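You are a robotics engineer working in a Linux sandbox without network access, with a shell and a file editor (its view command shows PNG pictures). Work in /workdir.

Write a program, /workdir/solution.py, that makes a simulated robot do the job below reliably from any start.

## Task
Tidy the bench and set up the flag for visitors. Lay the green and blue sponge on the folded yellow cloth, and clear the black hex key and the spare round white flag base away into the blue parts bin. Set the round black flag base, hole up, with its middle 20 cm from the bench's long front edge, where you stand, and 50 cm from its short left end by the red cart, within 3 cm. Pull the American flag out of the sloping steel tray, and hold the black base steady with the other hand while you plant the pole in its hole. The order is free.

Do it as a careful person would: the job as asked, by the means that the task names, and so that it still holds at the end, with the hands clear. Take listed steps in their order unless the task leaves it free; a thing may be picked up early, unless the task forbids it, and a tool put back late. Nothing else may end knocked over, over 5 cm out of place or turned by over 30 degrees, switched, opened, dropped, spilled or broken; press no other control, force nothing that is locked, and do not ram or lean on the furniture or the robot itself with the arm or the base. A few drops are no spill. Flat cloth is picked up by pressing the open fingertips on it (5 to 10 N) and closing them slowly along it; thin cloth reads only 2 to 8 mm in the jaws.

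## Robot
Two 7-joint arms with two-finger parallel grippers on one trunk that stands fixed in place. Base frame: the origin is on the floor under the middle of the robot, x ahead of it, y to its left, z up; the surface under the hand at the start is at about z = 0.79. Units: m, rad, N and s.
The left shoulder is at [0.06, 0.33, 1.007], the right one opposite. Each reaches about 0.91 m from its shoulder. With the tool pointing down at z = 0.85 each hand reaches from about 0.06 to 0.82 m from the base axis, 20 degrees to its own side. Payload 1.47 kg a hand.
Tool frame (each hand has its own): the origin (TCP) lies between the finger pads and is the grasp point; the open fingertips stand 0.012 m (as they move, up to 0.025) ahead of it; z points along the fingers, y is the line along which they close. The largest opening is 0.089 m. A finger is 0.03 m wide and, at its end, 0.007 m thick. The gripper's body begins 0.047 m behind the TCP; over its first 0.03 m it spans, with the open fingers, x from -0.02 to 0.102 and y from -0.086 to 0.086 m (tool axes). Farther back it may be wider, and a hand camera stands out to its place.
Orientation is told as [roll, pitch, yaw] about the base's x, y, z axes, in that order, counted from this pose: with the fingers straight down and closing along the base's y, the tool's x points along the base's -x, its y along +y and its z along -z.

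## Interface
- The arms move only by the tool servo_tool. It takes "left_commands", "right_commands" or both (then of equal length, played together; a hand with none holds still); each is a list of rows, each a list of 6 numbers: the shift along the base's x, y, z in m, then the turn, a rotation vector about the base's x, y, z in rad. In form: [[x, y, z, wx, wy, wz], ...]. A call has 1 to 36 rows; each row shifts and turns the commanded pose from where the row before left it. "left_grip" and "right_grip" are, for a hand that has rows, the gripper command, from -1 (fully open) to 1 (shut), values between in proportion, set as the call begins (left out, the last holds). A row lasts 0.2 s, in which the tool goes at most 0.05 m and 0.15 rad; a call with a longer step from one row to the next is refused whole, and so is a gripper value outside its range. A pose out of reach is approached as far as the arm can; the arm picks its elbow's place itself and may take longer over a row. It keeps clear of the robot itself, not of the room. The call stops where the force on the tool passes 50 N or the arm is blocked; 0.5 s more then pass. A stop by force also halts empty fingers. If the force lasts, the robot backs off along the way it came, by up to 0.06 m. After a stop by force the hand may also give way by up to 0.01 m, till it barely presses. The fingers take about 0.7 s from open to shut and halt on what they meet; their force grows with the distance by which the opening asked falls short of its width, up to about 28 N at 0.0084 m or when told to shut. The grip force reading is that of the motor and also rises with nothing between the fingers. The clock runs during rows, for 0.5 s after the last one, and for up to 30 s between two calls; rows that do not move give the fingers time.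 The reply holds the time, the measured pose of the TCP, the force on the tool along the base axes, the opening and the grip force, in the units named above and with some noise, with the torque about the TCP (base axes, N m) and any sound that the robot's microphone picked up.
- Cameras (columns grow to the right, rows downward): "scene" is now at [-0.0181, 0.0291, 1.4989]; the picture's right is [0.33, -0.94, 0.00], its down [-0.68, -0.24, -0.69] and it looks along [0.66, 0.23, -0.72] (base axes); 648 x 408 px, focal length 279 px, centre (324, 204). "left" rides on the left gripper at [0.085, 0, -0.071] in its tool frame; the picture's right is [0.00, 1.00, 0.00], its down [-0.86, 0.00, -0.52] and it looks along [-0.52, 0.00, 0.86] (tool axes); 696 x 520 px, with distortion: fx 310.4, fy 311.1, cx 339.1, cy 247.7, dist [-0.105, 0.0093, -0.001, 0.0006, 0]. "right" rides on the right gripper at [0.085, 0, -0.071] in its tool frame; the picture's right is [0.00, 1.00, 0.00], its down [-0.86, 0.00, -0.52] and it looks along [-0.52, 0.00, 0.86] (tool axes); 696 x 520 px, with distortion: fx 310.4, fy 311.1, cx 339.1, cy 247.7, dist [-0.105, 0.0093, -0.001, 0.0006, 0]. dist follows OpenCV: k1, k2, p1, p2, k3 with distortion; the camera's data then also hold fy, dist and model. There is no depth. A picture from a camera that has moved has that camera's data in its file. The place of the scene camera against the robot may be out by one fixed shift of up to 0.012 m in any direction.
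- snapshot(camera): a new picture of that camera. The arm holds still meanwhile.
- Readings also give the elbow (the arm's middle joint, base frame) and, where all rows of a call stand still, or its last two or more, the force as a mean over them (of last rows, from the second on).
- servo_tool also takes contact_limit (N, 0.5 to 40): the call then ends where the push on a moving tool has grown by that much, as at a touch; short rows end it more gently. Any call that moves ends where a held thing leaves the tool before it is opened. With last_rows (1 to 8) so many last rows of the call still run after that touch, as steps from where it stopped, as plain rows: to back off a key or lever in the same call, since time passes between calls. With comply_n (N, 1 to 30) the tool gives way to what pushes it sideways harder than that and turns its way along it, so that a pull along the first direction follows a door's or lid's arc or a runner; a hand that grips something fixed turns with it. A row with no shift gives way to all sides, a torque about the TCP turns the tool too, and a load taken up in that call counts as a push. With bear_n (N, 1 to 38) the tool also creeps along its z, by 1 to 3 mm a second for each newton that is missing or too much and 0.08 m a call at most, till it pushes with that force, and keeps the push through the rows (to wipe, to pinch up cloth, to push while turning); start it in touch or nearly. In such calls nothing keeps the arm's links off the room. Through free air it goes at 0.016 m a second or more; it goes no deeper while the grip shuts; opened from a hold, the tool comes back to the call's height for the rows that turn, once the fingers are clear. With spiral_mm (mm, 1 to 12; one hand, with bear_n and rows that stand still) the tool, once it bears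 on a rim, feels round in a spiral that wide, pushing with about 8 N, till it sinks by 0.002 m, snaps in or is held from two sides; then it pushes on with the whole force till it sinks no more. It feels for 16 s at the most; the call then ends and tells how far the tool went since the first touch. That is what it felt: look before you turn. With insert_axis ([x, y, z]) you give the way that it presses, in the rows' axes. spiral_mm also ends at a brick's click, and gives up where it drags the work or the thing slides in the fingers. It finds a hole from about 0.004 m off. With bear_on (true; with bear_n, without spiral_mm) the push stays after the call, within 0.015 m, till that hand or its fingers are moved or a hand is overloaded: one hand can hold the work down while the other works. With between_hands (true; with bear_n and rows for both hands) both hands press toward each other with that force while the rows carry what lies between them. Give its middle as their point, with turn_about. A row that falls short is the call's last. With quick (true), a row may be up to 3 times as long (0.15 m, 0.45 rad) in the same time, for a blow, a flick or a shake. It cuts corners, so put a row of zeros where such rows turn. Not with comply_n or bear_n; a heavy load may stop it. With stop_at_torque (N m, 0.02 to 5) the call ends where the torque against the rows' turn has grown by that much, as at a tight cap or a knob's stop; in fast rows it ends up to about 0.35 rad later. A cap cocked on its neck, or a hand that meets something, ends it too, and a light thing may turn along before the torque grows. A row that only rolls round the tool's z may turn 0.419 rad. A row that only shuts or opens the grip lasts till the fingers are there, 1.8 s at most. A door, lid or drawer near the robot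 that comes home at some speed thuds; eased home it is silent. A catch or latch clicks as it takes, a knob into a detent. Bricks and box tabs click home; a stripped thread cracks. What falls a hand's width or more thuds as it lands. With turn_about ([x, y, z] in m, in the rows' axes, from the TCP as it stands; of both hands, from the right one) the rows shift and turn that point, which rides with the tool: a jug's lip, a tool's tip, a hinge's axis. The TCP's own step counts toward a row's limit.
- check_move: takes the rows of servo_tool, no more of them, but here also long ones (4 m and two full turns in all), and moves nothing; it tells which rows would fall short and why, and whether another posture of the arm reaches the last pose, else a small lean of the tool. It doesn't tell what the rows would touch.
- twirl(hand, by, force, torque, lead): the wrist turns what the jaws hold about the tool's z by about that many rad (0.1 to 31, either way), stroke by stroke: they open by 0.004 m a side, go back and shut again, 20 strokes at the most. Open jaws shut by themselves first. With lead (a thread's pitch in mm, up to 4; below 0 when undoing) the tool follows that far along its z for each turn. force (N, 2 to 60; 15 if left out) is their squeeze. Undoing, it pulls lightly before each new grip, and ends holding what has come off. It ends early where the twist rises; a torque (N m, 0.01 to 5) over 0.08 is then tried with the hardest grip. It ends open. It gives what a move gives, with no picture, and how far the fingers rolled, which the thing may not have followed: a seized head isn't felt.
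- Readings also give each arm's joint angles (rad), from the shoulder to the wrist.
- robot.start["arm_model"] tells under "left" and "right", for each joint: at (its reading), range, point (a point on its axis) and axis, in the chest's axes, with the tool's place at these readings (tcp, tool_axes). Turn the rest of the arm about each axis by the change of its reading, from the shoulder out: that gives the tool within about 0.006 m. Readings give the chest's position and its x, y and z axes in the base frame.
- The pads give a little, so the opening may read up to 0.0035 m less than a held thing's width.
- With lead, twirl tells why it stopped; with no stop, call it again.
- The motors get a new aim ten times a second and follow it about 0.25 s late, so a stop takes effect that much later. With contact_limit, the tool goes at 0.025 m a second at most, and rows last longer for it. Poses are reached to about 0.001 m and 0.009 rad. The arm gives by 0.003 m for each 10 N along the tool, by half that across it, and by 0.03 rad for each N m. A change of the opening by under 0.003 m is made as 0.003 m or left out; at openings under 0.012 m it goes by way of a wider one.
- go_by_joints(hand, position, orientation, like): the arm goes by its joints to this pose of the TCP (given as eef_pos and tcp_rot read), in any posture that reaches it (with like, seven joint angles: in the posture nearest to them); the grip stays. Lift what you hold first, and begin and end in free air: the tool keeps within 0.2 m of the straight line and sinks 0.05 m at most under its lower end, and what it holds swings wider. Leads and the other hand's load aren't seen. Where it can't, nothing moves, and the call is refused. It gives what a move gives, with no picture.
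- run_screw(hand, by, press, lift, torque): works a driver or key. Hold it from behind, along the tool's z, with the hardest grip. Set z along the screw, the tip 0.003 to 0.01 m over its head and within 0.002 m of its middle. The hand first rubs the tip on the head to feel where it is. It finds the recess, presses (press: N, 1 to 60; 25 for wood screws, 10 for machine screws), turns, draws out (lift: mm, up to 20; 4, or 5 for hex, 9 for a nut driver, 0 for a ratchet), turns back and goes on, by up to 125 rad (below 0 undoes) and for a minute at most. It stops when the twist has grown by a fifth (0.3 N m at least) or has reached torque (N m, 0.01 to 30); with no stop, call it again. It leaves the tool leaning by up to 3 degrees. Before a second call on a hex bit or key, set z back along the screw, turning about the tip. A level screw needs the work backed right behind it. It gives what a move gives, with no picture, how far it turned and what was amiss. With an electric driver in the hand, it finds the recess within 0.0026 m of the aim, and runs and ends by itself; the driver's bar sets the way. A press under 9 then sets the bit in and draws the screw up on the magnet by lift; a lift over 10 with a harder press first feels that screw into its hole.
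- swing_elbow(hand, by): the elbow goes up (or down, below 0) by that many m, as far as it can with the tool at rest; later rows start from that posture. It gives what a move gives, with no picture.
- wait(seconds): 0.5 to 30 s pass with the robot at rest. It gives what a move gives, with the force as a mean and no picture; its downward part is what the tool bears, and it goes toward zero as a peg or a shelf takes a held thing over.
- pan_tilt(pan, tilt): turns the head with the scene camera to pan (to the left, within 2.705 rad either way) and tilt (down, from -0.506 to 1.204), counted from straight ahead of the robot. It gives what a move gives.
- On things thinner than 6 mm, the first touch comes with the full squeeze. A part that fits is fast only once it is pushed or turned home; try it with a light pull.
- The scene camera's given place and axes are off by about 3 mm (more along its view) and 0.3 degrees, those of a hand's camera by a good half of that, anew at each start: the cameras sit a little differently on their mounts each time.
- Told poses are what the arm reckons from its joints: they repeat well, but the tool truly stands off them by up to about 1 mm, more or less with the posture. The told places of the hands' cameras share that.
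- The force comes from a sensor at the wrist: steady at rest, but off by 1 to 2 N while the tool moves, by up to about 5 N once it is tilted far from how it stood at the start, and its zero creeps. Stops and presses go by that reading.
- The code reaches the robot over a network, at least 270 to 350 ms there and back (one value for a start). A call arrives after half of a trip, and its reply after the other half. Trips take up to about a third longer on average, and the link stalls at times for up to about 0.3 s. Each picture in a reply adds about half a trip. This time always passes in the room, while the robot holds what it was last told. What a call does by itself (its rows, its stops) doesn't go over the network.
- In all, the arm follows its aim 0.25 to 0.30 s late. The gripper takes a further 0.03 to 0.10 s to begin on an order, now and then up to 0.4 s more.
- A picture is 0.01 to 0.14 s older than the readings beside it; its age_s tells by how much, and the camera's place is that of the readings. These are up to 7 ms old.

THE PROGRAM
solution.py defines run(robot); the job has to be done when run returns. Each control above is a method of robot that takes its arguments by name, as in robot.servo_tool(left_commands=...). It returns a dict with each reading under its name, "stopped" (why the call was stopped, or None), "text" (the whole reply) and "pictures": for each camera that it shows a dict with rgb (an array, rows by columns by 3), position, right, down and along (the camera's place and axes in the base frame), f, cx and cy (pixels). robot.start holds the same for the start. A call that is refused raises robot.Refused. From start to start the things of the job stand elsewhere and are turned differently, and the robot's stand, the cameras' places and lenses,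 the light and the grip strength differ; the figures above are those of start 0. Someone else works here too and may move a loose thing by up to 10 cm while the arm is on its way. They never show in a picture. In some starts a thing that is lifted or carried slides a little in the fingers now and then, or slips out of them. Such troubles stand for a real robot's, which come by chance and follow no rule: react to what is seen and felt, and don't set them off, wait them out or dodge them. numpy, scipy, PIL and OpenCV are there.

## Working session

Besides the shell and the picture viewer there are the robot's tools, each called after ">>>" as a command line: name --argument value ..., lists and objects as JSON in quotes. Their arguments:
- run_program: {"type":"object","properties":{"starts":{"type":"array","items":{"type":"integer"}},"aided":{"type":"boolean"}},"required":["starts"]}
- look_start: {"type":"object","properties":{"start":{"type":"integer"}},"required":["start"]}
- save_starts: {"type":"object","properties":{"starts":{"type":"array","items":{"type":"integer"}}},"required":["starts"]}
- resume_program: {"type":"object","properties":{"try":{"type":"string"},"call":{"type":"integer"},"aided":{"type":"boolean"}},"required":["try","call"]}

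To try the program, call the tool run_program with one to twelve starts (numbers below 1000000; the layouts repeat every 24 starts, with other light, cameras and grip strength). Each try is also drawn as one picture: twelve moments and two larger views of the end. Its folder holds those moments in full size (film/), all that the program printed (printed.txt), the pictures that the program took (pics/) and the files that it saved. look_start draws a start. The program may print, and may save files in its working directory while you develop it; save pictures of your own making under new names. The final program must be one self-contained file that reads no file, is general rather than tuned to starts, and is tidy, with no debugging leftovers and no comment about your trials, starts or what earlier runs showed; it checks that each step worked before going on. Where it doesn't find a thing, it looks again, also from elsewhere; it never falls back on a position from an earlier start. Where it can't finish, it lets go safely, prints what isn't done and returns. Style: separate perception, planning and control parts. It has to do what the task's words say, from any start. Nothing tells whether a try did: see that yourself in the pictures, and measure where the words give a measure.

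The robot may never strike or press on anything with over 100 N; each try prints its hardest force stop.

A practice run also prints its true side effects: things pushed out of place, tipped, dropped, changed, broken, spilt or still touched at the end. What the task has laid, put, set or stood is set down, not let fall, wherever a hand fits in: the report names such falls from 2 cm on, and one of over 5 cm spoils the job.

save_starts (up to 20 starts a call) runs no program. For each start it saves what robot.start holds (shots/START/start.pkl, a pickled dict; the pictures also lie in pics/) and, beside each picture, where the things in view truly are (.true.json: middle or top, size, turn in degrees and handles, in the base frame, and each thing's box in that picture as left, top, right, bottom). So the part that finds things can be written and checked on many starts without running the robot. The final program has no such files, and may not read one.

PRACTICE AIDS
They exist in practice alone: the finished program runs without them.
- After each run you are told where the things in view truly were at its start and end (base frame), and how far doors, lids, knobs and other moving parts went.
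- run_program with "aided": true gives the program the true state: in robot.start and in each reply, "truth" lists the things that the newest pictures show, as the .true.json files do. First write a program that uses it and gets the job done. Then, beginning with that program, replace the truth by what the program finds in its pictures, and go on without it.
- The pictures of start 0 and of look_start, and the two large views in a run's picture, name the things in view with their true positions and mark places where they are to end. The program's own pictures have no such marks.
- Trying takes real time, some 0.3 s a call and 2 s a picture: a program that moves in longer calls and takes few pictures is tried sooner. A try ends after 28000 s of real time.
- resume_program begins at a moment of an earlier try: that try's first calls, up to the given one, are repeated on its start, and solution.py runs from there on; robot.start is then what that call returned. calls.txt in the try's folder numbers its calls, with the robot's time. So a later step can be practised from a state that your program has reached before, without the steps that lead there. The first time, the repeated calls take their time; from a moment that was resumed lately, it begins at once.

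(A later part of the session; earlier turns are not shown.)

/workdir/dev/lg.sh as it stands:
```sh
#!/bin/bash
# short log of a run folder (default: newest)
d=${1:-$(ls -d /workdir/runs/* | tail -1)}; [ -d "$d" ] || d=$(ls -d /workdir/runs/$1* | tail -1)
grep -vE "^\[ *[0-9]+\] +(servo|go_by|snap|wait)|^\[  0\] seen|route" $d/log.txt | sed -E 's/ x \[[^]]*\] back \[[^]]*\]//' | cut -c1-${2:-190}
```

>>> run_program --starts '[348,349,350,351,352,353,354,355,356,357,358,359]' --aided true

```text
start 348: the program ran to its end; ended at 364 s after 158 calls; force stops 0; side effects: none; picture: runs/078_start348/film.png
truly, at the start (base frame, m): sponge middle [0.375, 0.329, 0.806]; folded cleaning cloth middle [0.28, 0.497, 0.8], turned 136.0 degrees; flag desk stand middle [0.555, 0.207, 0.806], turned 88.0 degrees; demo bench top [0.59, 0.04, 0.79], turned -90.0 degrees; small american flag middle [0.678, 0.482, 1.081], turned 124.0 degrees; black stand's hole top [0.555, 0.207, 0.797], turned 88.0 degrees; flag desk stand middle [0.54, 0.536, 0.806], turned 15.0 degrees; parts bin middle [0.248, 0.314, 0.822], turned -178.0 degrees; hex key middle [0.551, 0.408, 0.792], turned 143.0 degrees
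truly, at the end (base frame, m): sponge middle [0.275, 0.493, 0.826]; folded cleaning cloth middle [0.28, 0.497, 0.8], turned 136.0 degrees; flag desk stand middle [0.415, 0.224, 0.806], turned 69.0 degrees; demo bench top [0.59, 0.04, 0.79], turned -90.0 degrees; small american flag middle [0.421, 0.227, 0.937], turned 77.0 degrees; black stand's hole top [0.415, 0.224, 0.797], turned 69.0 degrees; flag desk stand middle [0.245, 0.31, 0.821], turned -113.0 degrees; parts bin middle [0.248, 0.314, 0.822], turned -178.0 degrees; hex key middle [0.264, 0.312, 0.796], turned -88.0 degrees; small checkered flag middle [0.534, -0.577, 0.937], turned 90.0 degrees; flag cloth middle [0.576, -0.558, 0.968], its own corners [[0.535, -0.573, 0.949], [0.609, -0.535, 0.889], [0.616, -0.623, 0.94], [0.538, -0.57, 1.05]], 37% lying open; flag cloth middle [0.467, 0.241, 0.968], its own corners [[0.422, 0.231, 0.949], [0.507, 0.262, 0.892], [0.507, 0.173, 0.942], [0.427, 0.233, 1.05]], 39% lying open; flag desk stand middle [0.53, -0.58, 0.806], turned -90.0 degrees
truly, parts that move: kitchen scale tare button slides from 0 (shut) to 2 (open) mm: -0 at the start, -0 to -0 on the way, -0 at the end
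The bench is tidy and the flag stands.

start 349: the program ran to its end; ended at 410 s after 173 calls; force stops 0; side effects: none; picture: runs/078_start349/film.png
truly, at the start (base frame, m): sponge middle [0.644, 0.048, 0.806]; folded cleaning cloth middle [0.304, 0.429, 0.8], turned -154.0 degrees; flag desk stand middle [0.527, -0.093, 0.806], turned 84.0 degrees; demo bench top [0.59, -0.16, 0.79], turned -90.0 degrees; small american flag middle [0.678, 0.282, 1.081], turned 124.0 degrees; black stand's hole top [0.527, -0.093, 0.797], turned 84.0 degrees; flag desk stand middle [0.564, 0.301, 0.806], turned 78.0 degrees; parts bin middle [0.271, 0.203, 0.822], turned -7.0 degrees; hex key middle [0.38, 0.168, 0.792], turned -102.0 degrees; flag cloth middle [0.697, 0.341, 1.105], its own corners [[0.675, 0.289, 1.092], [0.707, 0.379, 1.024], [0.779, 0.346, 1.088], [0.676, 0.314, 1.189]], 35% lying open
truly, at the end (base frame, m): sponge middle [0.308, 0.424, 0.826]; folded cleaning cloth middle [0.304, 0.429, 0.8], turned -154.0 degrees; flag desk stand middle [0.417, 0.025, 0.806], turned 63.0 degrees; demo bench top [0.59, -0.16, 0.79], turned -90.0 degrees; small american flag middle [0.423, 0.027, 0.937], turned 93.0 degrees; black stand's hole top [0.417, 0.025, 0.797], turned 63.0 degrees; flag desk stand middle [0.282, 0.203, 0.82], turned -66.0 degrees; parts bin middle [0.271, 0.203, 0.822], turned -7.0 degrees; hex key middle [0.258, 0.209, 0.796], turned 82.0 degrees; button middle [0.597, -0.48, 0.811], slid to -0.0 (shut 0.0, open 0.002)
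truly, parts that move: button slides from 0 (shut) to 2 (open) mm: -0 at the start, -0 to -0 on the way, -0 at the end; kitchen scale tare button slides from 0 (shut) to 2 (open) mm: -0 at the start, -0 to -0 on the way, -0 at the end
The bench is tidy and the flag stands.

start 350: the program ran to its end; ended at 379 s after 173 calls; force stops 0; side effects: none; picture: runs/078_start350/film.png
truly, at the start (base frame, m): sponge middle [0.604, 0.096, 0.806]; folded cleaning cloth middle [0.223, 0.423, 0.8], turned 146.0 degrees; flag desk stand middle [0.495, 0.047, 0.806], turned -44.0 degrees; demo bench top [0.54, -0.11, 0.79], turned -90.0 degrees; small american flag middle [0.628, 0.332, 1.081], turned 124.0 degrees; black stand's hole top [0.495, 0.047, 0.797], turned -44.0 degrees; flag desk stand middle [0.457, 0.369, 0.806], turned -17.0 degrees; parts bin middle [0.23, 0.014, 0.822], turned -16.0 degrees; hex key middle [0.517, 0.202, 0.792], turned 177.0 degrees
truly, at the end (base frame, m): sponge middle [0.222, 0.425, 0.826]; folded cleaning cloth middle [0.223, 0.423, 0.8], turned 146.0 degrees; flag desk stand middle [0.362, 0.078, 0.806], turned -27.0 degrees; demo bench top [0.54, -0.11, 0.79], turned -90.0 degrees; small american flag middle [0.369, 0.08, 0.937], turned 51.0 degrees; black stand's hole top [0.362, 0.078, 0.797], turned -27.0 degrees; flag desk stand middle [0.234, 0.017, 0.821], turned -75.0 degrees; parts bin middle [0.23, 0.014, 0.822], turned -16.0 degrees; hex key middle [0.22, 0.025, 0.796], turned 73.0 degrees; small checkered flag middle [0.484, -0.727, 0.937], turned 90.0 degrees; flag desk stand middle [0.48, -0.73, 0.806], turned -90.0 degrees; button middle [0.547, -0.43, 0.811], slid to -0.0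 (shut 0.0, open 0.002)
truly, parts that move: button slides from 0 (shut) to 2 (open) mm: -0 at the start, -0 to -0 on the way, -0 at the end; kitchen scale tare button slides from 0 (shut) to 2 (open) mm: -0 at the start, -0 to -0 on the way, -0 at the end
The bench is tidy and the flag stands.

start 351: the program ran to its end; ended at 1300 s after 509 calls; force stops 0; side effects: none; picture: runs/078_start351/film.png
truly, at the start (base frame, m): sponge middle [0.409, -0.018, 0.806]; folded cleaning cloth middle [0.339, 0.265, 0.8], turned 139.0 degrees; flag desk stand middle [0.539, -0.195, 0.806], turned 180.0 degrees; demo bench top [0.59, -0.26, 0.79], turned -90.0 degrees; small american flag middle [0.678, 0.182, 1.081], turned 124.0 degrees; black stand's hole top [0.539, -0.195, 0.797], turned 180.0 degrees; flag desk stand middle [0.549, 0.211, 0.806], turned 176.0 degrees; parts bin middle [0.421, -0.2, 0.822], turned 0.0 degrees; hex key middle [0.25, 0.104, 0.792], turned -20.0 degrees; flag cloth middle [0.697, 0.241, 1.105], its own corners [[0.675, 0.189, 1.092], [0.707, 0.279, 1.024], [0.779, 0.246, 1.088], [0.676, 0.214, 1.189]], 35% lying open
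truly, at the end (base frame, m): sponge middle [0.34, 0.257, 0.826]; folded cleaning cloth middle [0.339, 0.265, 0.8], turned 139.0 degrees; flag desk stand middle [0.423, -0.082, 0.806], turned -125.0 degrees; demo bench top [0.59, -0.26, 0.79], turned -90.0 degrees; small american flag middle [0.424, -0.088, 0.937], turned -24.0 degrees; black stand's hole top [0.423, -0.082, 0.797], turned -125.0 degrees; flag desk stand middle [0.424, -0.196, 0.821], turned 120.0 degrees; parts bin middle [0.421, -0.2, 0.822], turned 0.0 degrees; hex key middle [0.441, -0.205, 0.796], turned -90.0 degrees; button middle [0.597, -0.58, 0.811], slid to -0.0 (shut 0.0, open 0.002)
truly, parts that move: button slides from 0 (shut) to 2 (open) mm: -0 at the start, -0 to -0 on the way, -0 at the end; kitchen scale tare button slides from 0 (shut) to 2 (open) mm: -0 at the start, -0 to -0 on the way, -0 at the end
With the white base: it slides out of the left hand.
With the white base: the right hand lost what it held.
With the white base: the right hand lost what it held.
With the flag: there is no free way for the right arm.
With the flag: there is no free way for the right arm.
With the flag: there is no free way for the right arm.
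With the flag: the flag's cloth could not be pinched up.
With the flag: the pole is not where it seemed to be.
The bench is tidy and the flag stands.

start 352: the program ran to its end; ended at 398 s after 163 calls; force stops 0; side effects: none; picture: runs/078_start352/film.png
truly, at the start (base frame, m): sponge middle [0.776, 0.026, 0.806]; folded cleaning cloth middle [0.389, 0.382, 0.8], turned -144.0 degrees; flag desk stand middle [0.567, 0.005, 0.806], turned -165.0 degrees; demo bench top [0.64, -0.21, 0.79], turned -90.0 degrees; small american flag middle [0.728, 0.232, 1.081], turned 124.0 degrees; black stand's hole top [0.567, 0.005, 0.797], turned -165.0 degrees; flag desk stand middle [0.541, 0.319, 0.806], turned -10.0 degrees; parts bin middle [0.321, -0.011, 0.822], turned -149.0 degrees; hex key middle [0.453, 0.219, 0.792], turned 80.0 degrees; bolt middle [0.334, -0.003, 0.803], turned -59.0 degrees; washer middle [0.315, -0.044, 0.795], turned -59.0 degrees; nut middle [0.292, -0.005, 0.798], turned -59.0 degrees
truly, at the end (base frame, m): sponge middle [0.389, 0.372, 0.826]; folded cleaning cloth middle [0.389, 0.382, 0.8], turned -144.0 degrees; flag desk stand middle [0.481, -0.026, 0.806], turned -177.0 degrees; demo bench top [0.64, -0.21, 0.79], turned -90.0 degrees; small american flag middle [0.485, -0.022, 0.937], turned 89.0 degrees; black stand's hole top [0.481, -0.026, 0.797], turned -177.0 degrees; flag desk stand middle [0.318, -0.012, 0.821], turned 33.0 degrees; parts bin middle [0.32, -0.012, 0.822], turned -149.0 degrees; hex key middle [0.303, -0.016, 0.796], turned 122.0 degrees
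truly, parts that move: kitchen scale tare button slides from 0 (shut) to 2 (open) mm: -0 at the start, -0 to -0 on the way, -0 at the end; button slides from 0 (shut) to 2 (open) mm: -0 at the start, -0 to -0 on the way, -0 at the end; turntable plate turns from 0 (shut) to 360 (open) degrees: 0 at the start, 0 to 0 on the way, 0 at the end
The bench is tidy and the flag stands.

start 353: the program ran to its end; ended at 356 s after 151 calls; force stops 0; side effects: none; picture: runs/078_start353/film.png
truly, at the start (base frame, m): sponge middle [0.789, -0.183, 0.806]; folded cleaning cloth middle [0.447, 0.009, 0.8], turned -77.0 degrees; flag desk stand middle [0.65, -0.269, 0.806], turned -137.0 degrees; demo bench top [0.69, -0.36, 0.79], turned -90.0 degrees; small american flag middle [0.778, 0.082, 1.081], turned 124.0 degrees; black stand's hole top [0.65, -0.269, 0.797], turned -137.0 degrees; flag desk stand middle [0.604, 0.179, 0.806], turned 120.0 degrees; parts bin middle [0.461, -0.323, 0.822], turned -108.0 degrees; hex key middle [0.644, -0.049, 0.792], turned 154.0 degrees; bolt middle [0.466, -0.309, 0.803], turned -18.0 degrees; flag cloth middle [0.797, 0.141, 1.105], its own corners [[0.775, 0.089, 1.092], [0.807, 0.179, 1.024], [0.879, 0.146, 1.088], [0.776, 0.114, 1.189]], 35% lying open; nut middle [0.435, -0.338, 0.798], turned -18.0 degrees
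truly, at the end (base frame, m): sponge middle [0.443, 0.014, 0.826]; folded cleaning cloth middle [0.447, 0.009, 0.8], turned -77.0 degrees; flag desk stand middle [0.508, -0.169, 0.806], turned -98.0 degrees; demo bench top [0.69, -0.36, 0.79], turned -90.0 degrees; small american flag middle [0.512, -0.174, 0.937], turned 52.0 degrees; black stand's hole top [0.508, -0.169, 0.797], turned -98.0 degrees; flag desk stand middle [0.467, -0.324, 0.82], turned 164.0 degrees; parts bin middle [0.461, -0.323, 0.822], turned -108.0 degrees; hex key middle [0.456, -0.333, 0.796], turned 165.0 degrees
truly, parts that move: kitchen scale tare button slides from 0 (shut) to 2 (open) mm: -0 at the start, -0 to -0 on the way, -0 at the end
The bench is tidy and the flag stands.

start 354: the program ran to its end; ended at 375 s after 157 calls; force stops 0; side effects: none; picture: runs/078_start354/film.png
truly, at the start (base frame, m): sponge middle [0.606, 0.25, 0.806]; folded cleaning cloth middle [0.419, 0.463, 0.8], turned 167.0 degrees; flag desk stand middle [0.563, 0.105, 0.806], turned -80.0 degrees; demo bench top [0.64, -0.11, 0.79], turned -90.0 degrees; small american flag middle [0.728, 0.332, 1.081], turned 124.0 degrees; black stand's hole top [0.563, 0.105, 0.797], turned -80.0 degrees; flag desk stand middle [0.603, 0.399, 0.806], turned 69.0 degrees; parts bin middle [0.349, 0.068, 0.822], turned 169.0 degrees; hex key middle [0.398, 0.231, 0.792], turned -104.0 degrees; bolt middle [0.364, 0.065, 0.803], turned -101.0 degrees; washer middle [0.323, 0.047, 0.795], turned -101.0 degrees; nut middle [0.331, 0.092, 0.798], turned -101.0 degrees
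truly, at the end (base frame, m): sponge middle [0.417, 0.465, 0.826]; folded cleaning cloth middle [0.419, 0.463, 0.8], turned 167.0 degrees; flag desk stand middle [0.467, 0.077, 0.806], turned -80.0 degrees; demo bench top [0.64, -0.11, 0.79], turned -90.0 degrees; small american flag middle [0.472, 0.073, 0.937], turned -6.0 degrees; black stand's hole top [0.467, 0.077, 0.797], turned -80.0 degrees; flag desk stand middle [0.348, 0.064, 0.821], turned -25.0 degrees; parts bin middle [0.349, 0.068, 0.822], turned 169.0 degrees; hex key middle [0.364, 0.062, 0.796], turned -102.0 degrees
truly, parts that move: button slides from 0 (shut) to 2 (open) mm: -0 at the start, -0 to -0 on the way, -0 at the end; kitchen scale tare button slides from 0 (shut) to 2 (open) mm: -0 at the start, -0 to -0 on the way, -0 at the end
With the white base: the left hand lost what it held.
The bench is tidy and the flag stands.

start 355: the program ran to its end; ended at 370 s after 151 calls; force stops 0; side effects: none; picture: runs/078_start355/film.png
truly, at the start (base frame, m): sponge middle [0.777, -0.02, 0.806]; folded cleaning cloth middle [0.386, 0.281, 0.8], turned -8.0 degrees; flag desk stand middle [0.618, -0.057, 0.806], turned 131.0 degrees; demo bench top [0.69, -0.26, 0.79], turned -90.0 degrees; small american flag middle [0.778, 0.182, 1.081], turned 124.0 degrees; black stand's hole top [0.618, -0.057, 0.797], turned 131.0 degrees; flag desk stand middle [0.598, 0.272, 0.806], turned -23.0 degrees; parts bin middle [0.365, 0.054, 0.822], turned -94.0 degrees; hex key middle [0.516, 0.133, 0.792], turned 151.0 degrees
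truly, at the end (base frame, m): sponge middle [0.385, 0.291, 0.826]; folded cleaning cloth middle [0.386, 0.285, 0.8], turned -8.0 degrees; flag desk stand middle [0.512, -0.077, 0.806], turned 133.0 degrees; demo bench top [0.69, -0.26, 0.79], turned -90.0 degrees; small american flag middle [0.519, -0.077, 0.937], turned 58.0 degrees; black stand's hole top [0.512, -0.077, 0.797], turned 133.0 degrees; flag desk stand middle [0.369, 0.046, 0.82], turned -62.0 degrees; parts bin middle [0.365, 0.054, 0.822], turned -94.0 degrees; hex key middle [0.359, 0.035, 0.796], turned 176.0 degrees
truly, parts that move: kitchen scale tare button slides from 0 (shut) to 2 (open) mm: -0 at the start, -0 to -0 on the way, -0 at the end; button slides from 0 (shut) to 2 (open) mm: -0 at the start, -0 to -0 on the way, -0 at the end; turntable plate turns from 0 (shut) to 360 (open) degrees: 0 at the start, 0 to 0 on the way, 0 at the end
The bench is tidy and the flag stands.

start 356: the program ran to its end; ended at 381 s after 157 calls; force stops 0; side effects: none; picture: runs/078_start356/film.png
truly, at the start (base frame, m): sponge middle [0.588, 0.191, 0.806]; folded cleaning cloth middle [0.434, 0.158, 0.8], turned 110.0 degrees; flag desk stand middle [0.715, -0.157, 0.806], turned -95.0 degrees; demo bench top [0.74, -0.31, 0.79], turned -90.0 degrees; small american flag middle [0.828, 0.132, 1.081], turned 124.0 degrees; black stand's hole top [0.715, -0.157, 0.797], turned -95.0 degrees; flag desk stand middle [0.709, 0.191, 0.806], turned -24.0 degrees; parts bin middle [0.429, -0.224, 0.822], turned -104.0 degrees; hex key middle [0.463, -0.064, 0.792], turned 85.0 degrees; bolt middle [0.433, -0.21, 0.803], turned -14.0 degrees; nut middle [0.404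, -0.24, 0.798], turned -14.0 degrees; washer middle [0.448, -0.252, 0.795], turned -14.0 degrees
truly, at the end (base frame, m): sponge middle [0.432, 0.162, 0.826]; folded cleaning cloth middle [0.434, 0.158, 0.8], turned 110.0 degrees; flag desk stand middle [0.567, -0.105, 0.806], turned -83.0 degrees; demo bench top [0.74, -0.31, 0.79], turned -90.0 degrees; small american flag middle [0.571, -0.109, 0.937], turned 51.0 degrees; black stand's hole top [0.567, -0.105, 0.797], turned -83.0 degrees; flag desk stand middle [0.431, -0.223, 0.821], turned -135.0 degrees; parts bin middle [0.429, -0.224, 0.822], turned -104.0 degrees; hex key middle [0.436, -0.208, 0.796], turned -12.0 degrees
truly, parts that move: kitchen scale tare button slides from 0 (shut) to 2 (open) mm: -0 at the start, -0 to -0 on the way, -0 at the end
The bench is tidy and the flag stands.

start 357: the program ran to its end; ended at 605 s after 241 calls; force stops 0; side effects: none; picture: runs/078_start357/film.png
truly, at the start (base frame, m): sponge middle [0.739, -0.137, 0.806]; folded cleaning cloth middle [0.441, 0.265, 0.8], turned -83.0 degrees; flag desk stand middle [0.713, -0.263, 0.806], turned -93.0 degrees; demo bench top [0.74, -0.31, 0.79], turned -90.0 degrees; small american flag middle [0.828, 0.132, 1.081], turned 124.0 degrees; black stand's hole top [0.713, -0.263, 0.797], turned -93.0 degrees; flag desk stand middle [0.698, 0.181, 0.806], turned 94.0 degrees; parts bin middle [0.442, -0.193, 0.822], turned 20.0 degrees; hex key middle [0.556, 0.032, 0.792], turned 8.0 degrees
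truly, at the end (base frame, m): sponge middle [0.444, 0.266, 0.826]; folded cleaning cloth middle [0.441, 0.265, 0.8], turned -83.0 degrees; flag desk stand middle [0.565, -0.124, 0.806], turned -134.0 degrees; demo bench top [0.74, -0.31, 0.79], turned -90.0 degrees; small american flag middle [0.565, -0.118, 0.937], turned 62.0 degrees; black stand's hole top [0.565, -0.124, 0.797], turned -134.0 degrees; flag desk stand middle [0.443, -0.197, 0.822], turned 44.0 degrees; parts bin middle [0.442, -0.193, 0.822], turned 20.0 degrees; hex key middle [0.456, -0.196, 0.796], turned -73.0 degrees
truly, parts that move: turntable plate turns from 0 (shut) to 360 (open) degrees: 0 at the start, 0 to 0 on the way, 0 at the end; kitchen scale tare button slides from 0 (shut) to 2 (open) mm: -0 at the start, -0 to -0 on the way, -0 at the end
With the hex key: the right hand lost what it held.
With the white base: the left hand lost what it held.
With the flag: the pole has shifted in the hand.
With the flag: the pole does not sit in the hand as it should.
The bench is tidy and the flag stands.

start 358: the program ran to its end; ended at 409 s after 173 calls; force stops 0; side effects: none; picture: runs/078_start358/film.png
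truly, at the start (base frame, m): sponge middle [0.806, 0.113, 0.806]; folded cleaning cloth middle [0.474, 0.421, 0.8], turned 100.0 degrees; flag desk stand middle [0.739, -0.034, 0.806], turned 113.0 degrees; demo bench top [0.79, -0.16, 0.79], turned -90.0 degrees; small american flag middle [0.878, 0.282, 1.081], turned 124.0 degrees; black stand's hole top [0.739, -0.034, 0.797], turned 113.0 degrees; flag desk stand middle [0.696, 0.354, 0.806], turned -168.0 degrees; parts bin middle [0.465, 0.031, 0.822], turned -84.0 degrees; hex key middle [0.639, 0.151, 0.792], turned 46.0 degrees
truly, at the end (base frame, m): sponge middle [0.466, 0.42, 0.826]; folded cleaning cloth middle [0.474, 0.421, 0.8], turned 100.0 degrees; flag desk stand middle [0.628, 0.023, 0.806], turned 173.0 degrees; demo bench top [0.79, -0.16, 0.79], turned -90.0 degrees; small american flag middle [0.633, 0.027, 0.937], turned 97.0 degrees; black stand's hole top [0.628, 0.023, 0.797], turned 173.0 degrees; flag desk stand middle [0.463, 0.029, 0.821], turned 123.0 degrees; parts bin middle [0.465, 0.031, 0.822], turned -84.0 degrees; hex key middle [0.458, 0.045, 0.796], turned 6.0 degrees
truly, parts that move: turntable plate turns from 0 (shut) to 360 (open) degrees: 0 at the start, 0 to 0 on the way, 0 at the end; kitchen scale tare button slides from 0 (shut) to 2 (open) mm: -0 at the start, -0 to -0 on the way, -0 at the end
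With the black base: the right hand lost what it held.
The bench is tidy and the flag stands.

start 359: the program ran to its end; ended at 355 s after 151 calls; force stops 0; side effects: none; picture: runs/078_start359/film.png
truly, at the start (base frame, m): sponge middle [0.783, -0.153, 0.806]; folded cleaning cloth middle [0.395, 0.149, 0.8], turned 159.0 degrees; flag desk stand middle [0.627, -0.242, 0.806], turned -53.0 degrees; demo bench top [0.69, -0.36, 0.79], turned -90.0 degrees; small american flag middle [0.778, 0.082, 1.081], turned 124.0 degrees; black stand's hole top [0.627, -0.242, 0.797], turned -53.0 degrees; flag desk stand middle [0.66, 0.112, 0.806], turned -23.0 degrees; parts bin middle [0.383, -0.147, 0.822], turned -167.0 degrees; hex key middle [0.671, -0.013, 0.792], turned 41.0 degrees; flag cloth middle [0.797, 0.141, 1.105], its own corners [[0.775, 0.089, 1.092], [0.807, 0.18, 1.024], [0.879, 0.146, 1.088], [0.776, 0.114, 1.189]], 35% lying open; bolt middle [0.398, -0.144, 0.803], turned -77.0 degrees; nut middle [0.357, -0.133, 0.798], turned -77.0 degrees; washer middle [0.367, -0.176, 0.795], turned -77.0 degrees
truly, at the end (base frame, m): sponge middle [0.39, 0.148, 0.826]; folded cleaning cloth middle [0.395, 0.149, 0.8], turned 159.0 degrees; flag desk stand middle [0.515, -0.175, 0.806], turned -33.0 degrees; demo bench top [0.69, -0.36, 0.79], turned -90.0 degrees; small american flag middle [0.522, -0.173, 0.937], turned 61.0 degrees; black stand's hole top [0.515, -0.175, 0.797], turned -33.0 degrees; flag desk stand middle [0.383, -0.148, 0.821], turned -166.0 degrees; parts bin middle [0.383, -0.147, 0.822], turned -167.0 degrees; hex key middle [0.368, -0.144, 0.796], turned 103.0 degrees
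truly, parts that move: kitchen scale tare button slides from 0 (shut) to 2 (open) mm: -0 at the start, -0 to -0 on the way, -0 at the end; button slides from 0 (shut) to 2 (open) mm: -0 at the start, -0 to -0 on the way, -0 at the end; turntable plate turns from 0 (shut) to 360 (open) degrees: 0 at the start, 0 to 0 on the way, 0 at the end
The bench is tidy and the flag stands.
```

```bash
cd /workdir; python3 dev/sum.py 078; grep -hE "PLAN (steady|plant)" runs/078_start3{50,51,54,56,57,59}/log.txt | cut -c1-130; dev/lg.sh runs/078_start351 170 | sed -n 1,200p | grep -vE "seen|rate|hanging|arrived|set down"
```

```text
===== 348
[  3]sponge/l 0.38; [ 11]sponge low/l 0.14; dn 0.0067; [ 23]key/l 0.29; [ 33]key HIGH/l 3.69; dn -0.0069; [ 44]no key; [ 44]black/l 0.0; [ 50]rate black 0.6842105; [ 52]black low/l 0.11; dn 0.0004; [ 61]white/lR 0.01; [ 68]rate white 0.0; [ 70]white/l 0.56; [ 79]white low/l 1.0; dn 0.0094; [ 98]pole/l 0.7; [105]steady/r 0.53; [105]plant/l 0.64; taps 3 depth 24; 
  !![158] PRINT The bench is tidy and the flag stands.

===== 349
[  3]sponge/l 0.01; [ 12]sponge low/l 0.82; dn 0.0049; [ 27]key/lR 1.51; [ 37]key low/l 0.19; dn -0.0001; [ 47]key/l 0.09; [ 58]key low/l 3.17; dn -0.0054; [ 72]no key; [ 72]black/l 0.0; [ 81]black low/l 0.26; dn -0.0002; [ 91]white/l 0.31; [100]white low/l 1.13; dn 0.0091; [113]ERR white -15.4 -3.2; [117]pole/l 0.75; [124]steady/r 0.27; [124]plant/l 0.6; [129]no black; [129]rate black 0.5296065; taps 3 depth 24; 
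  !![173] PRINT The bench is tidy and the flag stands.

===== 350
[  3]sponge/l 0.76; [ 12]sponge low/l 0.29; dn 0.0073; [ 27]key/l 0.34; [ 37]key low/l 3.31; dn -0.006; [ 50]no key; [ 50]black/l 0.06; [ 58]black low/l 0.1; dn 0.0005; [ 67]white/l 0.0; [ 76]white low/l 1.23; dn 0.0086; [ 90]ERR white -9.1 -1.7; [ 96]pole/l 0.64; [103]steady/r 0.16; [103]plant/l 0.68; taps 7 depth 24; 
  !![173] PRINT The bench is tidy and the flag stands.

===== 351
[  2]sponge/l 0.13; [ 12]sponge low/l 0.34; dn 0.0044; [ 24]key/r 0.14; [ 36]key low/r 2.88; dn -0.0062; [ 49]no key; [ 49]black/r 0.0; [ 55]rate black 0.7424324; [ 57]black low/r 0.24; dn 0.0001; [ 67]white/l 0.03; [ 75]rate white 0.7035774; [ 77]white low/l 1.0; 
  !![ 80] PRINT With the white base: it slides out of the left hand.
; [ 80]white low/l 0.3; dn 0.0009; [ 89]white/r 0.0; [ 99]rate white 0.7023581; [101]white low/r 0.91; 
  !![103]    servo r  p [ 0.5312 -STOP stopped in row 6 (right hand): the held thing left the tool; the commanded pose is now the measured one
; 
  !![105] PRINT With the white base: the right hand lost what it held.
; [108]white/r 0.0; [114]rate white 0.6842105; [116]white low/r 0.85; 
  !![117]    servo r  p [ 0.529  -STOP stopped in row 10 (right hand): the held thing left the tool; the commanded pose is now the measured one
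; 
  !![119] PRINT With the white base: the right hand lost what it held.
; [122]white/r 0.0; [128]rate white 0.4575771; [130]white low/r 0.84; dn 0.0096; [145]pole/l 1.19; [152]steady/r 1.75; [152]plant/l 0.94; taps 4 depth 24; 
  !![190] PRINT With the flag: there is no free way for the right arm.
; [214]pole/r 0.66; [223]flag HIGH/r 1.14; dn 0.0006; [244]pole/l 2.33; [255]steady/r 3.02; [255]plant/l 1.69; [260]no black; [260]rate black 0.4315816; taps 3 depth 24; 
  !![290] PRINT With the flag: there is no free way for the right arm.
; [305]pole/l 1.44; [316]steady/r 1.75; [316]plant/l 1.71; taps 5 depth 24; 
  !![360] PRINT With the flag: there is no free way for the right arm.
; [383]tow/r 0.0; 
  !![393] PRINT With the flag: the flag's cloth could not be pinched up.
; [416]pole/l 1.36; 
  !![419] PRINT With the flag: the pole is not where it seemed to be.
; [441]pole/l 1.44; [450]steady/r 1.75; [450]plant/l 0.99; taps 3 depth 24; [508]rate white 0.625; 
  !![509] PRINT The bench is tidy and the flag stands.

===== 352
[  2]sponge/r 1.46; [ 11]sponge low/r 0.25; dn 0.0055; [ 26]key/l 0.05; [ 34]rate key -0.15086313; [ 36]key/r 0.07; [ 44]rate key 0.661101136; [ 48]key low/r 2.93; dn -0.0059; [ 61]black/l 0.0; [ 72]black low/l 0.2; dn 0.0003; [ 81]white/l 0.26; [ 90]white low/l 1.35; dn 0.014; [108]pole/l 0.78; [115]steady/r 0.19; [115]plant/l 0.56; [120]no black; [120]rate black 0.4422616; taps 3 depth 24; 
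  !![163] PRINT The bench is tidy and the flag stands.

===== 353
[  2]sponge/r 0.5; [ 11]sponge low/r 0.24; [ 18]rate cloth 0.7205882; dn 0.0051; [ 25]rate cloth 0.7429352; [ 25]key/r 0.25; [ 35]key low/r 3.16; dn -0.0009; [ 48]no key; [ 48]black/r 0.0; [ 56]black low/r 0.1; dn 0.0; [ 66]white/r 0.46; [ 74]white low/r 1.1; dn 0.0092; [ 94]pole/l 0.91; [101]steady/r 0.62; [101]plant/l 0.52; taps 3 depth 24; [150]rate white 0.6199401; 
  !![151] PRINT The bench is tidy and the flag stands.

===== 354
[  3]sponge/l 1.01; [ 11]sponge low/l 0.18; dn 0.0042; [ 23]key/l 0.06; [ 33]key low/l 2.98; dn -0.0058; [ 44]black/l 0.0; [ 52]black low/l 0.06; dn 0.0004; [ 61]white/l 0.05; [ 70]white low/l 0.96; 
  !![ 71]    servo l  p [0.5781 0.STOP stopped in row 7 (left hand): the held thing left the tool; the commanded pose is now the measured one
; 
  !![ 73] PRINT With the white base: the left hand lost what it held.
; [ 76]white/l 0.02; [ 85]white low/l 0.91; dn 0.0093; [103]pole/l 0.82; [110]steady/r 0.17; [110]plant/l 0.61; taps 3 depth 24; 
  !![157] PRINT The bench is tidy and the flag stands.

===== 355
[  2]sponge/r 1.98; [ 11]sponge low/r 0.26; dn 0.0101; [ 26]key/l 0.0; [ 38]key low/l 2.65; dn -0.0066; [ 49]ERR key -15.7 1.1; [ 49]black/r 0.0; [ 59]black low/r 0.1; dn -0.0001; [ 68]white/l 0.0; [ 75]rate white 0.5052965; [ 77]white low/l 1.01; dn 0.0091; [ 94]pole/l 0.62; [101]steady/r 0.22; [101]plant/l 0.85; [101]refused; taps 3 depth 24; [149]rate white 0.6727296; 
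  !![150] PRINT The bench is tidy and the flag stands.

===== 356
[  0]no white; [  4]no white; [  7]sponge/l 0.03; [ 15]sponge low/l 0.13; dn 0.0048; [ 26]key/r 0.04; [ 37]key low/r 2.86; dn -0.0055; [ 49]no key; [ 49]black/r 0.23; [ 57]black low/r 0.15; dn -0.0001; [ 67]white/l 0.06; [ 76]white low/l 0.98; dn 0.0093; [ 95]pole/l 0.94; [102]steady/r 0.71; [102]plant/l 0.54; taps 4 depth 24; [156]rate white 0.6185311; 
  !![157] PRINT The bench is tidy and the flag stands.

===== 357
[  0]ERR key -7.1 0.3; [  2]sponge/r 0.37; [ 11]sponge low/r 0.24; dn 0.0046; [ 26]key/r 0.08; [ 35]rate key 0.723495892; [ 39]key low/r 2.95; 
  !![ 40]    servo r  p [ 0.5492 -STOP stopped in row 5 (right hand): the held thing left the tool; the commanded pose is now the measured one
; 
  !![ 42] PRINT With the hex key: the right hand lost what it held.
; [ 45]key/r 0.25; [ 55]key low/r 2.99; dn -0.0024; [ 67]black/r 0.03; [ 73]rate black 0.6508229; [ 75]black low/r 0.13; dn 0.0001; [ 85]white/l 0.03; [ 94]white low/l 0.96; 
  !![ 97]    servo l  p [0.5903 0.STOP stopped in row 6 (left hand): the held thing left the tool; the commanded pose is now the measured one
; 
  !![ 99] PRINT With the white base: the left hand lost what it held.
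; [102]white/l 0.02; [110]white low/l 0.95; dn 0.0095; [122]ERR white -8.7 -2.3; [126]pole/l 0.71; [133]steady/r 0.18; [133]plant/l 0.89; 
  !![142] PRINT With the flag: the pole has shifted in the hand.
; [142]steady/r 0.37; [142]plant/l 0.81; 
  !![152] PRINT With the flag: the pole does not sit in the hand as it should.
; [155]flag HIGH/l 1.01; dn 0.0003; [179]pole/l 2.39; [189]steady/r 0.17; [189]plant/l 1.68; taps 3 depth 24; 
  !![241] PRINT The bench is tidy and the flag stands.

===== 358
[  2]sponge/l 1.59; [ 11]sponge low/l 0.29; dn 0.0064; [ 25]key/l 0.04; [ 35]key low/l 2.81; dn -0.0062; [ 46]no key; [ 46]black/r 0.44; [ 56]black low/r 0.15; 
  !![ 57]    servo r  p [ 0.7038 -STOP stopped in row 7 (right hand): the held thing left the tool; the commanded pose is now the measured one
; 
  !![ 59] PRINT With the black base: the right hand lost what it held.
; [ 62]black/l 0.46; [ 72]black low/l 0.14; dn 0.0002; [ 81]white/l 0.0; [ 88]rate white 0.7142857; [ 90]white low/l 0.88; dn 0.0092; [109]pole/l 0.77; [116]steady/r 0.22; [116]plant/l 1.16; taps 6 depth 24; 
  !![173] PRINT The bench is tidy and the flag stands.

===== 359
[  2]sponge/r 1.23; [ 11]sponge low/r 0.29; dn 0.0069; [ 26]key/r 0.14; [ 36]key low/r 2.98; dn -0.007; [ 49]black/r 0.0; [ 57]black low/r 0.08; dn -0.0001; [ 66]white/l 0.31; [ 76]white low/l 1.13; dn 0.0088; [ 95]pole/l 0.67; [102]steady/r 0.15; [102]plant/l 0.43; taps 3 depth 24; 
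  !![151] PRINT The bench is tidy and the flag stands.

[103] PLAN steady right  cost 0.16 [0.3678 0.075  0.837 ] z [-0.69  0.25 -0.68] x [ 0.64 -0.23 -0.73] back [ 0.0517 -0.0188  0.08 
[103] PLAN plant left  cost 0.68 [0.3644 0.0844 0.9035] z [ 0.13 -0.73 -0.67] x [-0.11  0.66 -0.75] back [-0.0148  0.0837  0.085 ]
[152] PLAN steady right  cost 1.75 [ 0.413  -0.0743  0.837 ] z [ 0.56 -0.47 -0.68] x [-0.52  0.44 -0.73] back [-0.0421  0.0354  0.
[152] PLAN plant left  cost 0.94 [ 0.4229 -0.0729  0.9047] z [-0.65 -0.37 -0.67] x [ 0.58  0.32 -0.75] back [0.0736 0.0425 0.085 ]
[255] PLAN steady right  cost 3.02 [ 0.4127 -0.0747  0.837 ] z [ 0.63 -0.37 -0.68] x [-0.59  0.34 -0.73] back [-0.0476  0.0275  0.
[255] PLAN plant left  cost 1.69 [ 0.4245 -0.0584  0.8995] z [-0.45 -0.77 -0.45] x [ 0.22  0.39 -0.89] back [0.0425 0.0736 0.085 ]
[316] PLAN steady right  cost 1.75 [ 0.413  -0.0743  0.837 ] z [ 0.56 -0.47 -0.68] x [-0.52  0.44 -0.73] back [-0.0421  0.0354  0.
[316] PLAN plant left  cost 1.71 [ 0.4237 -0.0653  0.9142] z [-0.57 -0.68 -0.46] x [ 0.27  0.37 -0.89] back [0.0546 0.0651 0.085 ]
[450] PLAN steady right  cost 1.75 [ 0.413  -0.0743  0.837 ] z [ 0.56 -0.47 -0.68] x [-0.52  0.44 -0.73] back [-0.0421  0.0354  0.
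[450] PLAN plant left  cost 0.99 [ 0.4246 -0.0709  0.9003] z [-0.65 -0.37 -0.67] x [ 0.57  0.34 -0.75] back [0.0736 0.0425 0.085 ]
[110] PLAN steady right  cost 0.17 [0.469  0.0757 0.837 ] z [-0.63  0.37 -0.68] x [ 0.59 -0.34 -0.73] back [ 0.0476 -0.0275  0.08 
[110] PLAN plant left  cost 0.61 [0.4648 0.0837 0.9044] z [ 0.   -0.74 -0.67] x [-0.01  0.67 -0.74] back [-0.     0.085  0.085] q 
[102] PLAN steady right  cost 0.71 [ 0.5637 -0.105   0.837 ] z [ 0.73  0.   -0.68] x [-0.68  0.   -0.73] back [-0.055  0.     0.08
[102] PLAN plant left  cost 0.54 [ 0.5673 -0.0977  0.903 ] z [-0.37 -0.64 -0.67] x [ 0.37  0.56 -0.74] back [0.0425 0.0736 0.085 ]
[133] PLAN steady right  cost 0.18 [ 0.567  -0.1297  0.837 ] z [-0.25  0.69 -0.68] x [ 0.23 -0.64 -0.73] back [ 0.0188 -0.0517  0.
[133] PLAN plant left  cost 0.89 [ 0.5576 -0.1247  0.9044] z [ 0.73 -0.13 -0.67] x [-0.66  0.12 -0.74] back [-0.0837  0.0148  0.08
[142] PLAN steady right  cost 0.37 [ 0.5665 -0.1299  0.837 ] z [-0.13  0.72 -0.68] x [ 0.12 -0.67 -0.73] back [ 0.0096 -0.0542  0.
[142] PLAN plant left  cost 0.81 [ 0.5501 -0.1204  0.9212] z [ 0.72 -0.26 -0.65] x [-0.61  0.22 -0.76] back [-0.0799  0.0291  0.08
[189] PLAN steady right  cost 0.17 [ 0.5679 -0.1292  0.837 ] z [-0.47  0.56 -0.68] x [ 0.44 -0.52 -0.73] back [ 0.0354 -0.0421  0.
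[189] PLAN plant left  cost 1.68 [ 0.5753 -0.1035  0.8996] z [-0.3  -0.84 -0.46] x [ 0.16  0.43 -0.89] back [0.0291 0.0799 0.085 ]
[102] PLAN steady right  cost 0.15 [ 0.5191 -0.1765  0.837 ] z [-0.63  0.37 -0.68] x [ 0.59 -0.34 -0.73] back [ 0.0476 -0.0275  0.
[102] PLAN plant left  cost 0.43 [ 0.5167 -0.1666  0.9044] z [ 0.   -0.74 -0.67] x [ 0.    0.67 -0.74] back [-0.     0.085  0.085]
[  0] bench fit 929 447 0.82
[  0] bench [0.21  0.432 0.79 ] 0.0 goal [ 0.415 -0.077  0.79 ]
[  2] PLAN sponge left  cost 0.13 [ 0.4074 -0.0212  0.8154] z [ 0.  0. -1.] q [ 0.16  0.15  0.66  2.02 -0.11  1.01  1.26]
[ 12] PLAN sponge low left  cost 0.34 [0.3396 0.2583 0.8368] z [ 0.  0. -1.] q [ 0.25 -0.64  0.    2.63 -0.    1.14  1.3 ]
[ 24] PLAN key right  cost 0.14 [0.2503 0.0845 0.8197] z [-0.35  0.13 -0.93] q [0.34 0.08 0.64 2.1  0.37 1.1  1.15]
[ 36] PLAN key low right  cost 2.88 [ 0.4256 -0.2135  0.8357] z [-0.    0.38 -0.93] q [ 0.24 -0.31 -0.12  2.44  0.42  1.01  1.47]
[ 49] PLAN black right  cost 0.0 [ 0.5415 -0.1965  0.827 ] z [ 0.  0. -1.] q [ 0.27  0.13  0.    1.98 -0.    1.04  0.01]
[ 57] PLAN black low right  cost 0.24 [ 0.4145 -0.0765  0.8278] z [ 0.  0. -1.] q [ 0.62 -0.09 -0.    2.2   0.    1.03 -0.69]
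[ 67] PLAN white left  cost 0.03 [0.5463 0.208  0.827 ] z [ 0.  0. -1.] q [ 0.25  0.13 -0.    1.97  0.    1.04  1.29]
[ 77] PLAN white low left  cost 1.0 [ 0.4246 -0.2055  0.8392] z [ 0.   -0.01 -1.  ] q [ 0.66  0.71  0.52  1.14 -0.33  1.37  0.88]
[ 80] PRINT With the white base: it slides out of the left hand.
[ 80] PLAN white low left  cost 0.3 [ 0.5603 -0.0188  0.8349] z [ 0.01 -0.   -1.  ] q [ 0.61  0.49 -0.    1.42 -0.    1.23  1.13]
[ 89] PLAN white right  cost 0.0 [ 0.5598 -0.0182  0.827 ] z [ 0.  0. -1.] q [ 0.56  0.43  0.    1.56 -0.    1.15  0.03]
[101] PLAN white low right  cost 0.91 [ 0.424  -0.2056  0.8391] z [-0. -0. -1.] q [ 0.33 -0.27  0.    2.35 -0.    1.07  0.07]
[105] PRINT With the white base: the right hand lost what it held.
[108] PLAN white right  cost 0.0 [ 0.537 -0.118  0.827] z [ 0.  0. -1.] q [ 0.42  0.2   0.    1.88 -0.    1.06 -0.11]
[116] PLAN white low right  cost 0.85 [ 0.4253 -0.2043  0.8381] z [ 0.  0. -1.] q [ 0.33 -0.27 -0.    2.35  0.    1.06  0.07]
[119] PRINT With the white base: the right hand lost what it held.
[122] PLAN white right  cost 0.0 [ 0.5335 -0.1735  0.827 ] z [ 0.  0. -1.] q [ 0.32  0.12  0.    1.98 -0.    1.04  0.06]
[130] PLAN white low right  cost 0.84 [ 0.4156 -0.1997  0.8397] z [ 0. -0. -1.] q [ 0.35 -0.3   0.    2.37 -0.    1.07 -0.17]
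[145] pole in tray [0.6757 0.1455 0.948 ] [-0.0017  0.2533  0.9674] centre [0.6754 0.1807 1.0825] truth ([0.678, 0.182, 1.081], 15) [0.415, -0.076, 0.797]
[145] PLAN pole left  cost 1.19 [0.6697 0.1783 1.0504] z [ 0.53 -0.68 -0.51] q [-0.03 -0.02 -0.01  2.08  1.26  0.82  1.59]
[152] PLAN steady right  cost 1.75 [ 0.413  -0.0743  0.837 ] z [ 0.56 -0.47 -0.68] q [ 0.18  0.12  0.97  2.23 -0.92  1.31 -0.8 ]
[152] PLAN plant left  cost 0.94 [ 0.4229 -0.0729  0.9047] z [-0.65 -0.37 -0.67] q [0.39 0.73 0.02 1.07 0.66 1.86 0.94]
[160] tip 0.74 0.001 00000000000111111111111000000000000004777777777777777777777777777777777777
[160] pole held [ 0.4161 -0.077   0.8829] [-0.0254 -0.0037  0.9997] centre [ 0.4126 -0.0775  1.0219] truth ([0.413, -0.079, 1.019], 1) [0.415, -0.076, 0.797]
[165] base in sight 0.7916666666666666
[165] base line 0.001 peak 2.15
[165] base line -0.0047 peak 3.23
[165] base line -0.0001 peak 1.47
[165] base line 0.0003 peak 2.26
[169] pole held [ 0.4133 -0.0719  0.832 ] [-0.0088 -0.0097  0.9999] centre [ 0.4121 -0.0732  0.971 ] truth ([0.413, -0.074, 0.968], 1) [0.412, -0.074, 0.797]
[171] tap [ 2.1608 -3.204   2.4868]
[175] tap [-2.4853  2.8782  2.7758]
[179] tap [-0.8678 -0.3795  2.6719]
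[183] tap [ 0.4012 -0.1352 -4.1163]
[184] depth 0.02398927078530677 True
[190] PRINT With the flag: there is no free way for the right arm.
[193] stripes [0.] left [ 0.2438 -0.3056  0.82  ]
[197] stripes [-0.9] right [ 0.5354 -0.0357  0.82  ]
[197] fallen fit 2 1.47 [16, 20]
[197] pole fallen [ 0.3932 -0.1272  0.7841] [-0.0268 -0.0021  0.9996] centre [ 0.3895 -0.1275  0.923 ] truth ([0.42, -0.083, 0.937], 3) [0.426, -0.083, 0.797]
[200] stripes [0.9] right [ 0.4189 -0.0042  0.82  ]
[200] fallen fit 3 1.66 [16, 20, 20]
[200] pole fallen [ 0.3858 -0.1389  0.8063] [0.0937 0.2035 0.9746] centre [ 0.3988 -0.1106  0.9417] truth ([0.42, -0.083, 0.937], 3) [0.426, -0.083, 0.797]
[203] stripes [-1.9] left None
[203] fallen fit 3 1.66 [16, 20, 20]
[203] pole fallen [ 0.3858 -0.1389  0.8063] [0.0937 0.2035 0.9746] centre [ 0.3988 -0.1106  0.9417] truth ([0.42, -0.083, 0.937], 3) [0.426, -0.083, 0.797]
[206] stripes [1.9] right [ 0.3577 -0.0287  0.82  ]
[206] fallen fit 3 1.68 [20, 20, 20]
[206] pole fallen [ 0.4296 -0.1077  0.7917] [-0.0526  0.1205  0.9913] centre [ 0.4223 -0.0909  0.9295] truth ([0.42, -0.083, 0.937], 3) [0.426, -0.083, 0.797]
[210] stripes [0.0] left [ 0.4477 -0.0694  0.82  ]
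[210] fallen fit 3 1.62 [20, 20, 20]
[210] pole fallen [ 0.429  -0.1039  0.793 ] [-0.0485  0.0921  0.9946] centre [ 0.4223 -0.0911  0.9313] truth ([0.42, -0.083, 0.937], 3) [0.426, -0.083, 0.797]
[214] stripes [3.141592653589793] right [ 0.2454 -0.0371  0.82  ]
[214] fallen fit 3 2.62 [20, 20, 20]
[214] pole fallen [ 0.4256 -0.0819  0.7969] [-0.0361  0.0074  0.9993] centre [ 0.4206 -0.0808  0.9359] truth ([0.42, -0.083, 0.937], 3) [0.426, -0.083, 0.797]
[214] PLAN pole right  cost 0.66 [ 0.4357 -0.0839  0.9482] z [-0.89  0.18 -0.41] q [ 0.24  0.73  0.05  1.01  0.64  2.39 -2.4 ]
[223] PLAN flag HIGH right  cost 1.14 [0.5297 0.0567 0.8184] z [ 0.   -0.38 -0.92] q [ 0.81  0.81 -0.02  0.93 -0.26  1.68 -0.81]
[234] stripes [0.] right [0.5617 0.0781 0.82  ]
[238] stripes [-0.9] left [0.568  0.0885 0.82  ]
[238] fallen fit 2 0.97 [4, 3]
[238] pole fallen [0.5629 0.1873 0.7792] [-0.5227 -0.5108  0.6825] centre [0.4902 0.1163 0.874 ] truth ([0.54, 0.052, 0.793], 90) [0.428, -0.077, 0.797]
[241] stripes [0.9] right [0.5646 0.055  0.82  ]
[241] fallen fit 3 0.95 [4, 3, 7]
[241] pole fallen [0.5633 0.1878 0.7786] [-0.5227 -0.5108  0.6825] centre [0.4907 0.1168 0.8734] truth ([0.54, 0.052, 0.793], 90) [0.428, -0.077, 0.797]
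[244] stripes [-1.9] left [0.5851 0.0944 0.82  ]
[244] fallen fit 3 3.07 [3, 7, 14]
[244] pole fallen [ 0.5275 -0.0874  0.7988] [0.0828 0.9966 0.0027] centre [0.539  0.0511 0.7991] truth ([0.54, 0.052, 0.793], 90) [0.428, -0.077, 0.797]
[244] PLAN pole left  cost 2.33 [0.536  0.0149 0.82  ] z [-0.04 -0.45 -0.89] q [-0.17  0.32  0.68  1.92  0.32  0.81 -1.39]
[255] PLAN steady right  cost 3.02 [ 0.4127 -0.0747  0.837 ] z [ 0.63 -0.37 -0.68] q [ 0.86 -0.05  0.26  2.39 -0.93  1.11 -0.92]
[255] PLAN plant left  cost 1.69 [ 0.4245 -0.0584  0.8995] z [-0.45 -0.77 -0.45] q [ 0.34  0.32 -0.11  1.85  1.06  1.54  0.91]
[263] tip 0.79 0.0025 11110000000000000000000100000000000000377777777777777777777777777777777777
[263] pole held [ 0.4103 -0.0786  0.8847] [0.006  0.0045 1.    ] centre [ 0.4112 -0.078   1.0237] truth ([0.413, -0.081, 1.021], 1) [0.428, -0.077, 0.797]
[268] base in sight 0.7916666666666666
[268] base line -0.0 peak 2.53
[268] base line 0.0121 peak 2.66
[268] base line 0.0 peak 1.67
[268] base line -0.0012 peak 2.0
[272] pole held [ 0.4263 -0.0797  0.8317] [-0.0046 -0.0136  0.9999] centre [ 0.4257 -0.0816  0.9707] truth ([0.427, -0.083, 0.968], 1) [0.426, -0.084, 0.797]
[274] tap [ 3.7675 -1.6039  2.4661]
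[278] tap [-2.8616  1.0904  2.5973]
[282] tap [-0.0774 -0.5183 -3.6458]
[283] depth 0.02397653632011887 True
[290] PRINT With the flag: there is no free way for the right arm.
[292] stripes [0.] right [ 0.5017 -0.328   0.82  ]
[295] stripes [-0.9] right [ 0.5281 -0.0507  0.82  ]
[295] fallen fit 2 1.05 [20, 20]
[295] pole fallen [ 0.4614 -0.1458  0.8033] [-0.1183  0.19    0.9746] centre [ 0.445  -0.1194  0.9388] truth ([0.427, -0.09, 0.937], 3) [0.426, -0.084, 0.797]
[297] stripes [0.9] right [ 0.4539 -0.081   0.82  ]
[297] fallen fit 3 1.86 [20, 20, 20]
[297] pole fallen [ 0.4258 -0.0853  0.7974] [ 0.0134 -0.0335  0.9993] centre [ 0.4277 -0.09    0.9363] truth ([0.427, -0.09, 0.937], 3) [0.426, -0.084, 0.797]
[300] stripes [-1.9] left [ 0.3562 -0.2563  0.82  ]
[300] fallen fit 3 1.63 [20, 20, 19]
[300] pole fallen [ 0.4192 -0.0954  0.7949] [ 0.0242 -0.002   0.9997] centre [ 0.4226 -0.0957  0.9339] truth ([0.427, -0.09, 0.937], 3) [0.426, -0.084, 0.797]
[303] stripes [1.9] right [ 0.3653 -0.0032  0.82  ]
[303] fallen fit 3 1.85 [20, 19, 19]
[303] pole fallen [ 0.4128 -0.1031  0.7981] [0.0543 0.0338 0.998 ] centre [ 0.4203 -0.0984  0.9368] truth ([0.427, -0.09, 0.937], 3) [0.426, -0.084, 0.797]
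[305] stripes [0.0] right [ 0.5544 -0.0938  0.82  ]
[305] fallen fit 3 2.68 [19, 19, 20]
[305] pole fallen [ 0.4227 -0.0851  0.7984] [ 0.0096 -0.046   0.9989] centre [ 0.424  -0.0915  0.9372] truth ([0.427, -0.09, 0.937], 3) [0.426, -0.084, 0.797]
[305] PLAN pole left  cost 1.44 [ 0.4209 -0.0764  0.9211] z [ 0.18 -0.85 -0.5 ] q [ 0.25 -0.17  0.45  2.32  1.59  0.61  1.25]
[316] PLAN steady right  cost 1.75 [ 0.413  -0.0743  0.837 ] z [ 0.56 -0.47 -0.68] q [ 0.18  0.12  0.97  2.23 -0.92  1.31 -0.8 ]
[316] PLAN plant left  cost 1.71 [ 0.4237 -0.0653  0.9142] z [-0.57 -0.68 -0.46] q [0.02 0.49 0.32 1.6  0.84 1.6  1.02]
[325] tip 0.77 0.002 00000001121111111111111100000000000001477777777777777777777777777777777777
[325] pole held [ 0.4127 -0.0724  0.8835] [0.0504 0.0142 0.9986] centre [ 0.4197 -0.0704  1.0223] truth ([0.42, -0.072, 1.02], 3) [0.42, -0.085, 0.797]
[330] base in sight 0.625
[330] base line 0.0012 peak 2.41
[330] base line 0.0083 peak 2.68
[330] base line -0.0 peak 1.67
[330] base line -0.0005 peak 3.34
[334] pole held [ 0.4225 -0.0798  0.8326] [0.0152 0.0163 0.9998] centre [ 0.4246 -0.0775  0.9715] truth ([0.423, -0.081, 0.969], 0) [0.423, -0.082, 0.797]
[336] tap [ 3.0027 -2.7138  2.5463]
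[340] tap [-3.1387  2.4747  2.4733]
[344] tap [-0.4535 -0.6869  2.3595]
[348] tap [1.3479 0.6031 2.3626]
[352] tap [ 0.2749  0.3122 -3.4725]
[353] depth 0.023832674285297784 True
[360] PRINT With the flag: there is no free way for the right arm.
[362] stripes [0.] right [ 0.507  -0.3162  0.82  ]
[365] stripes [-0.9] right [ 0.4381 -0.12    0.82  ]
```

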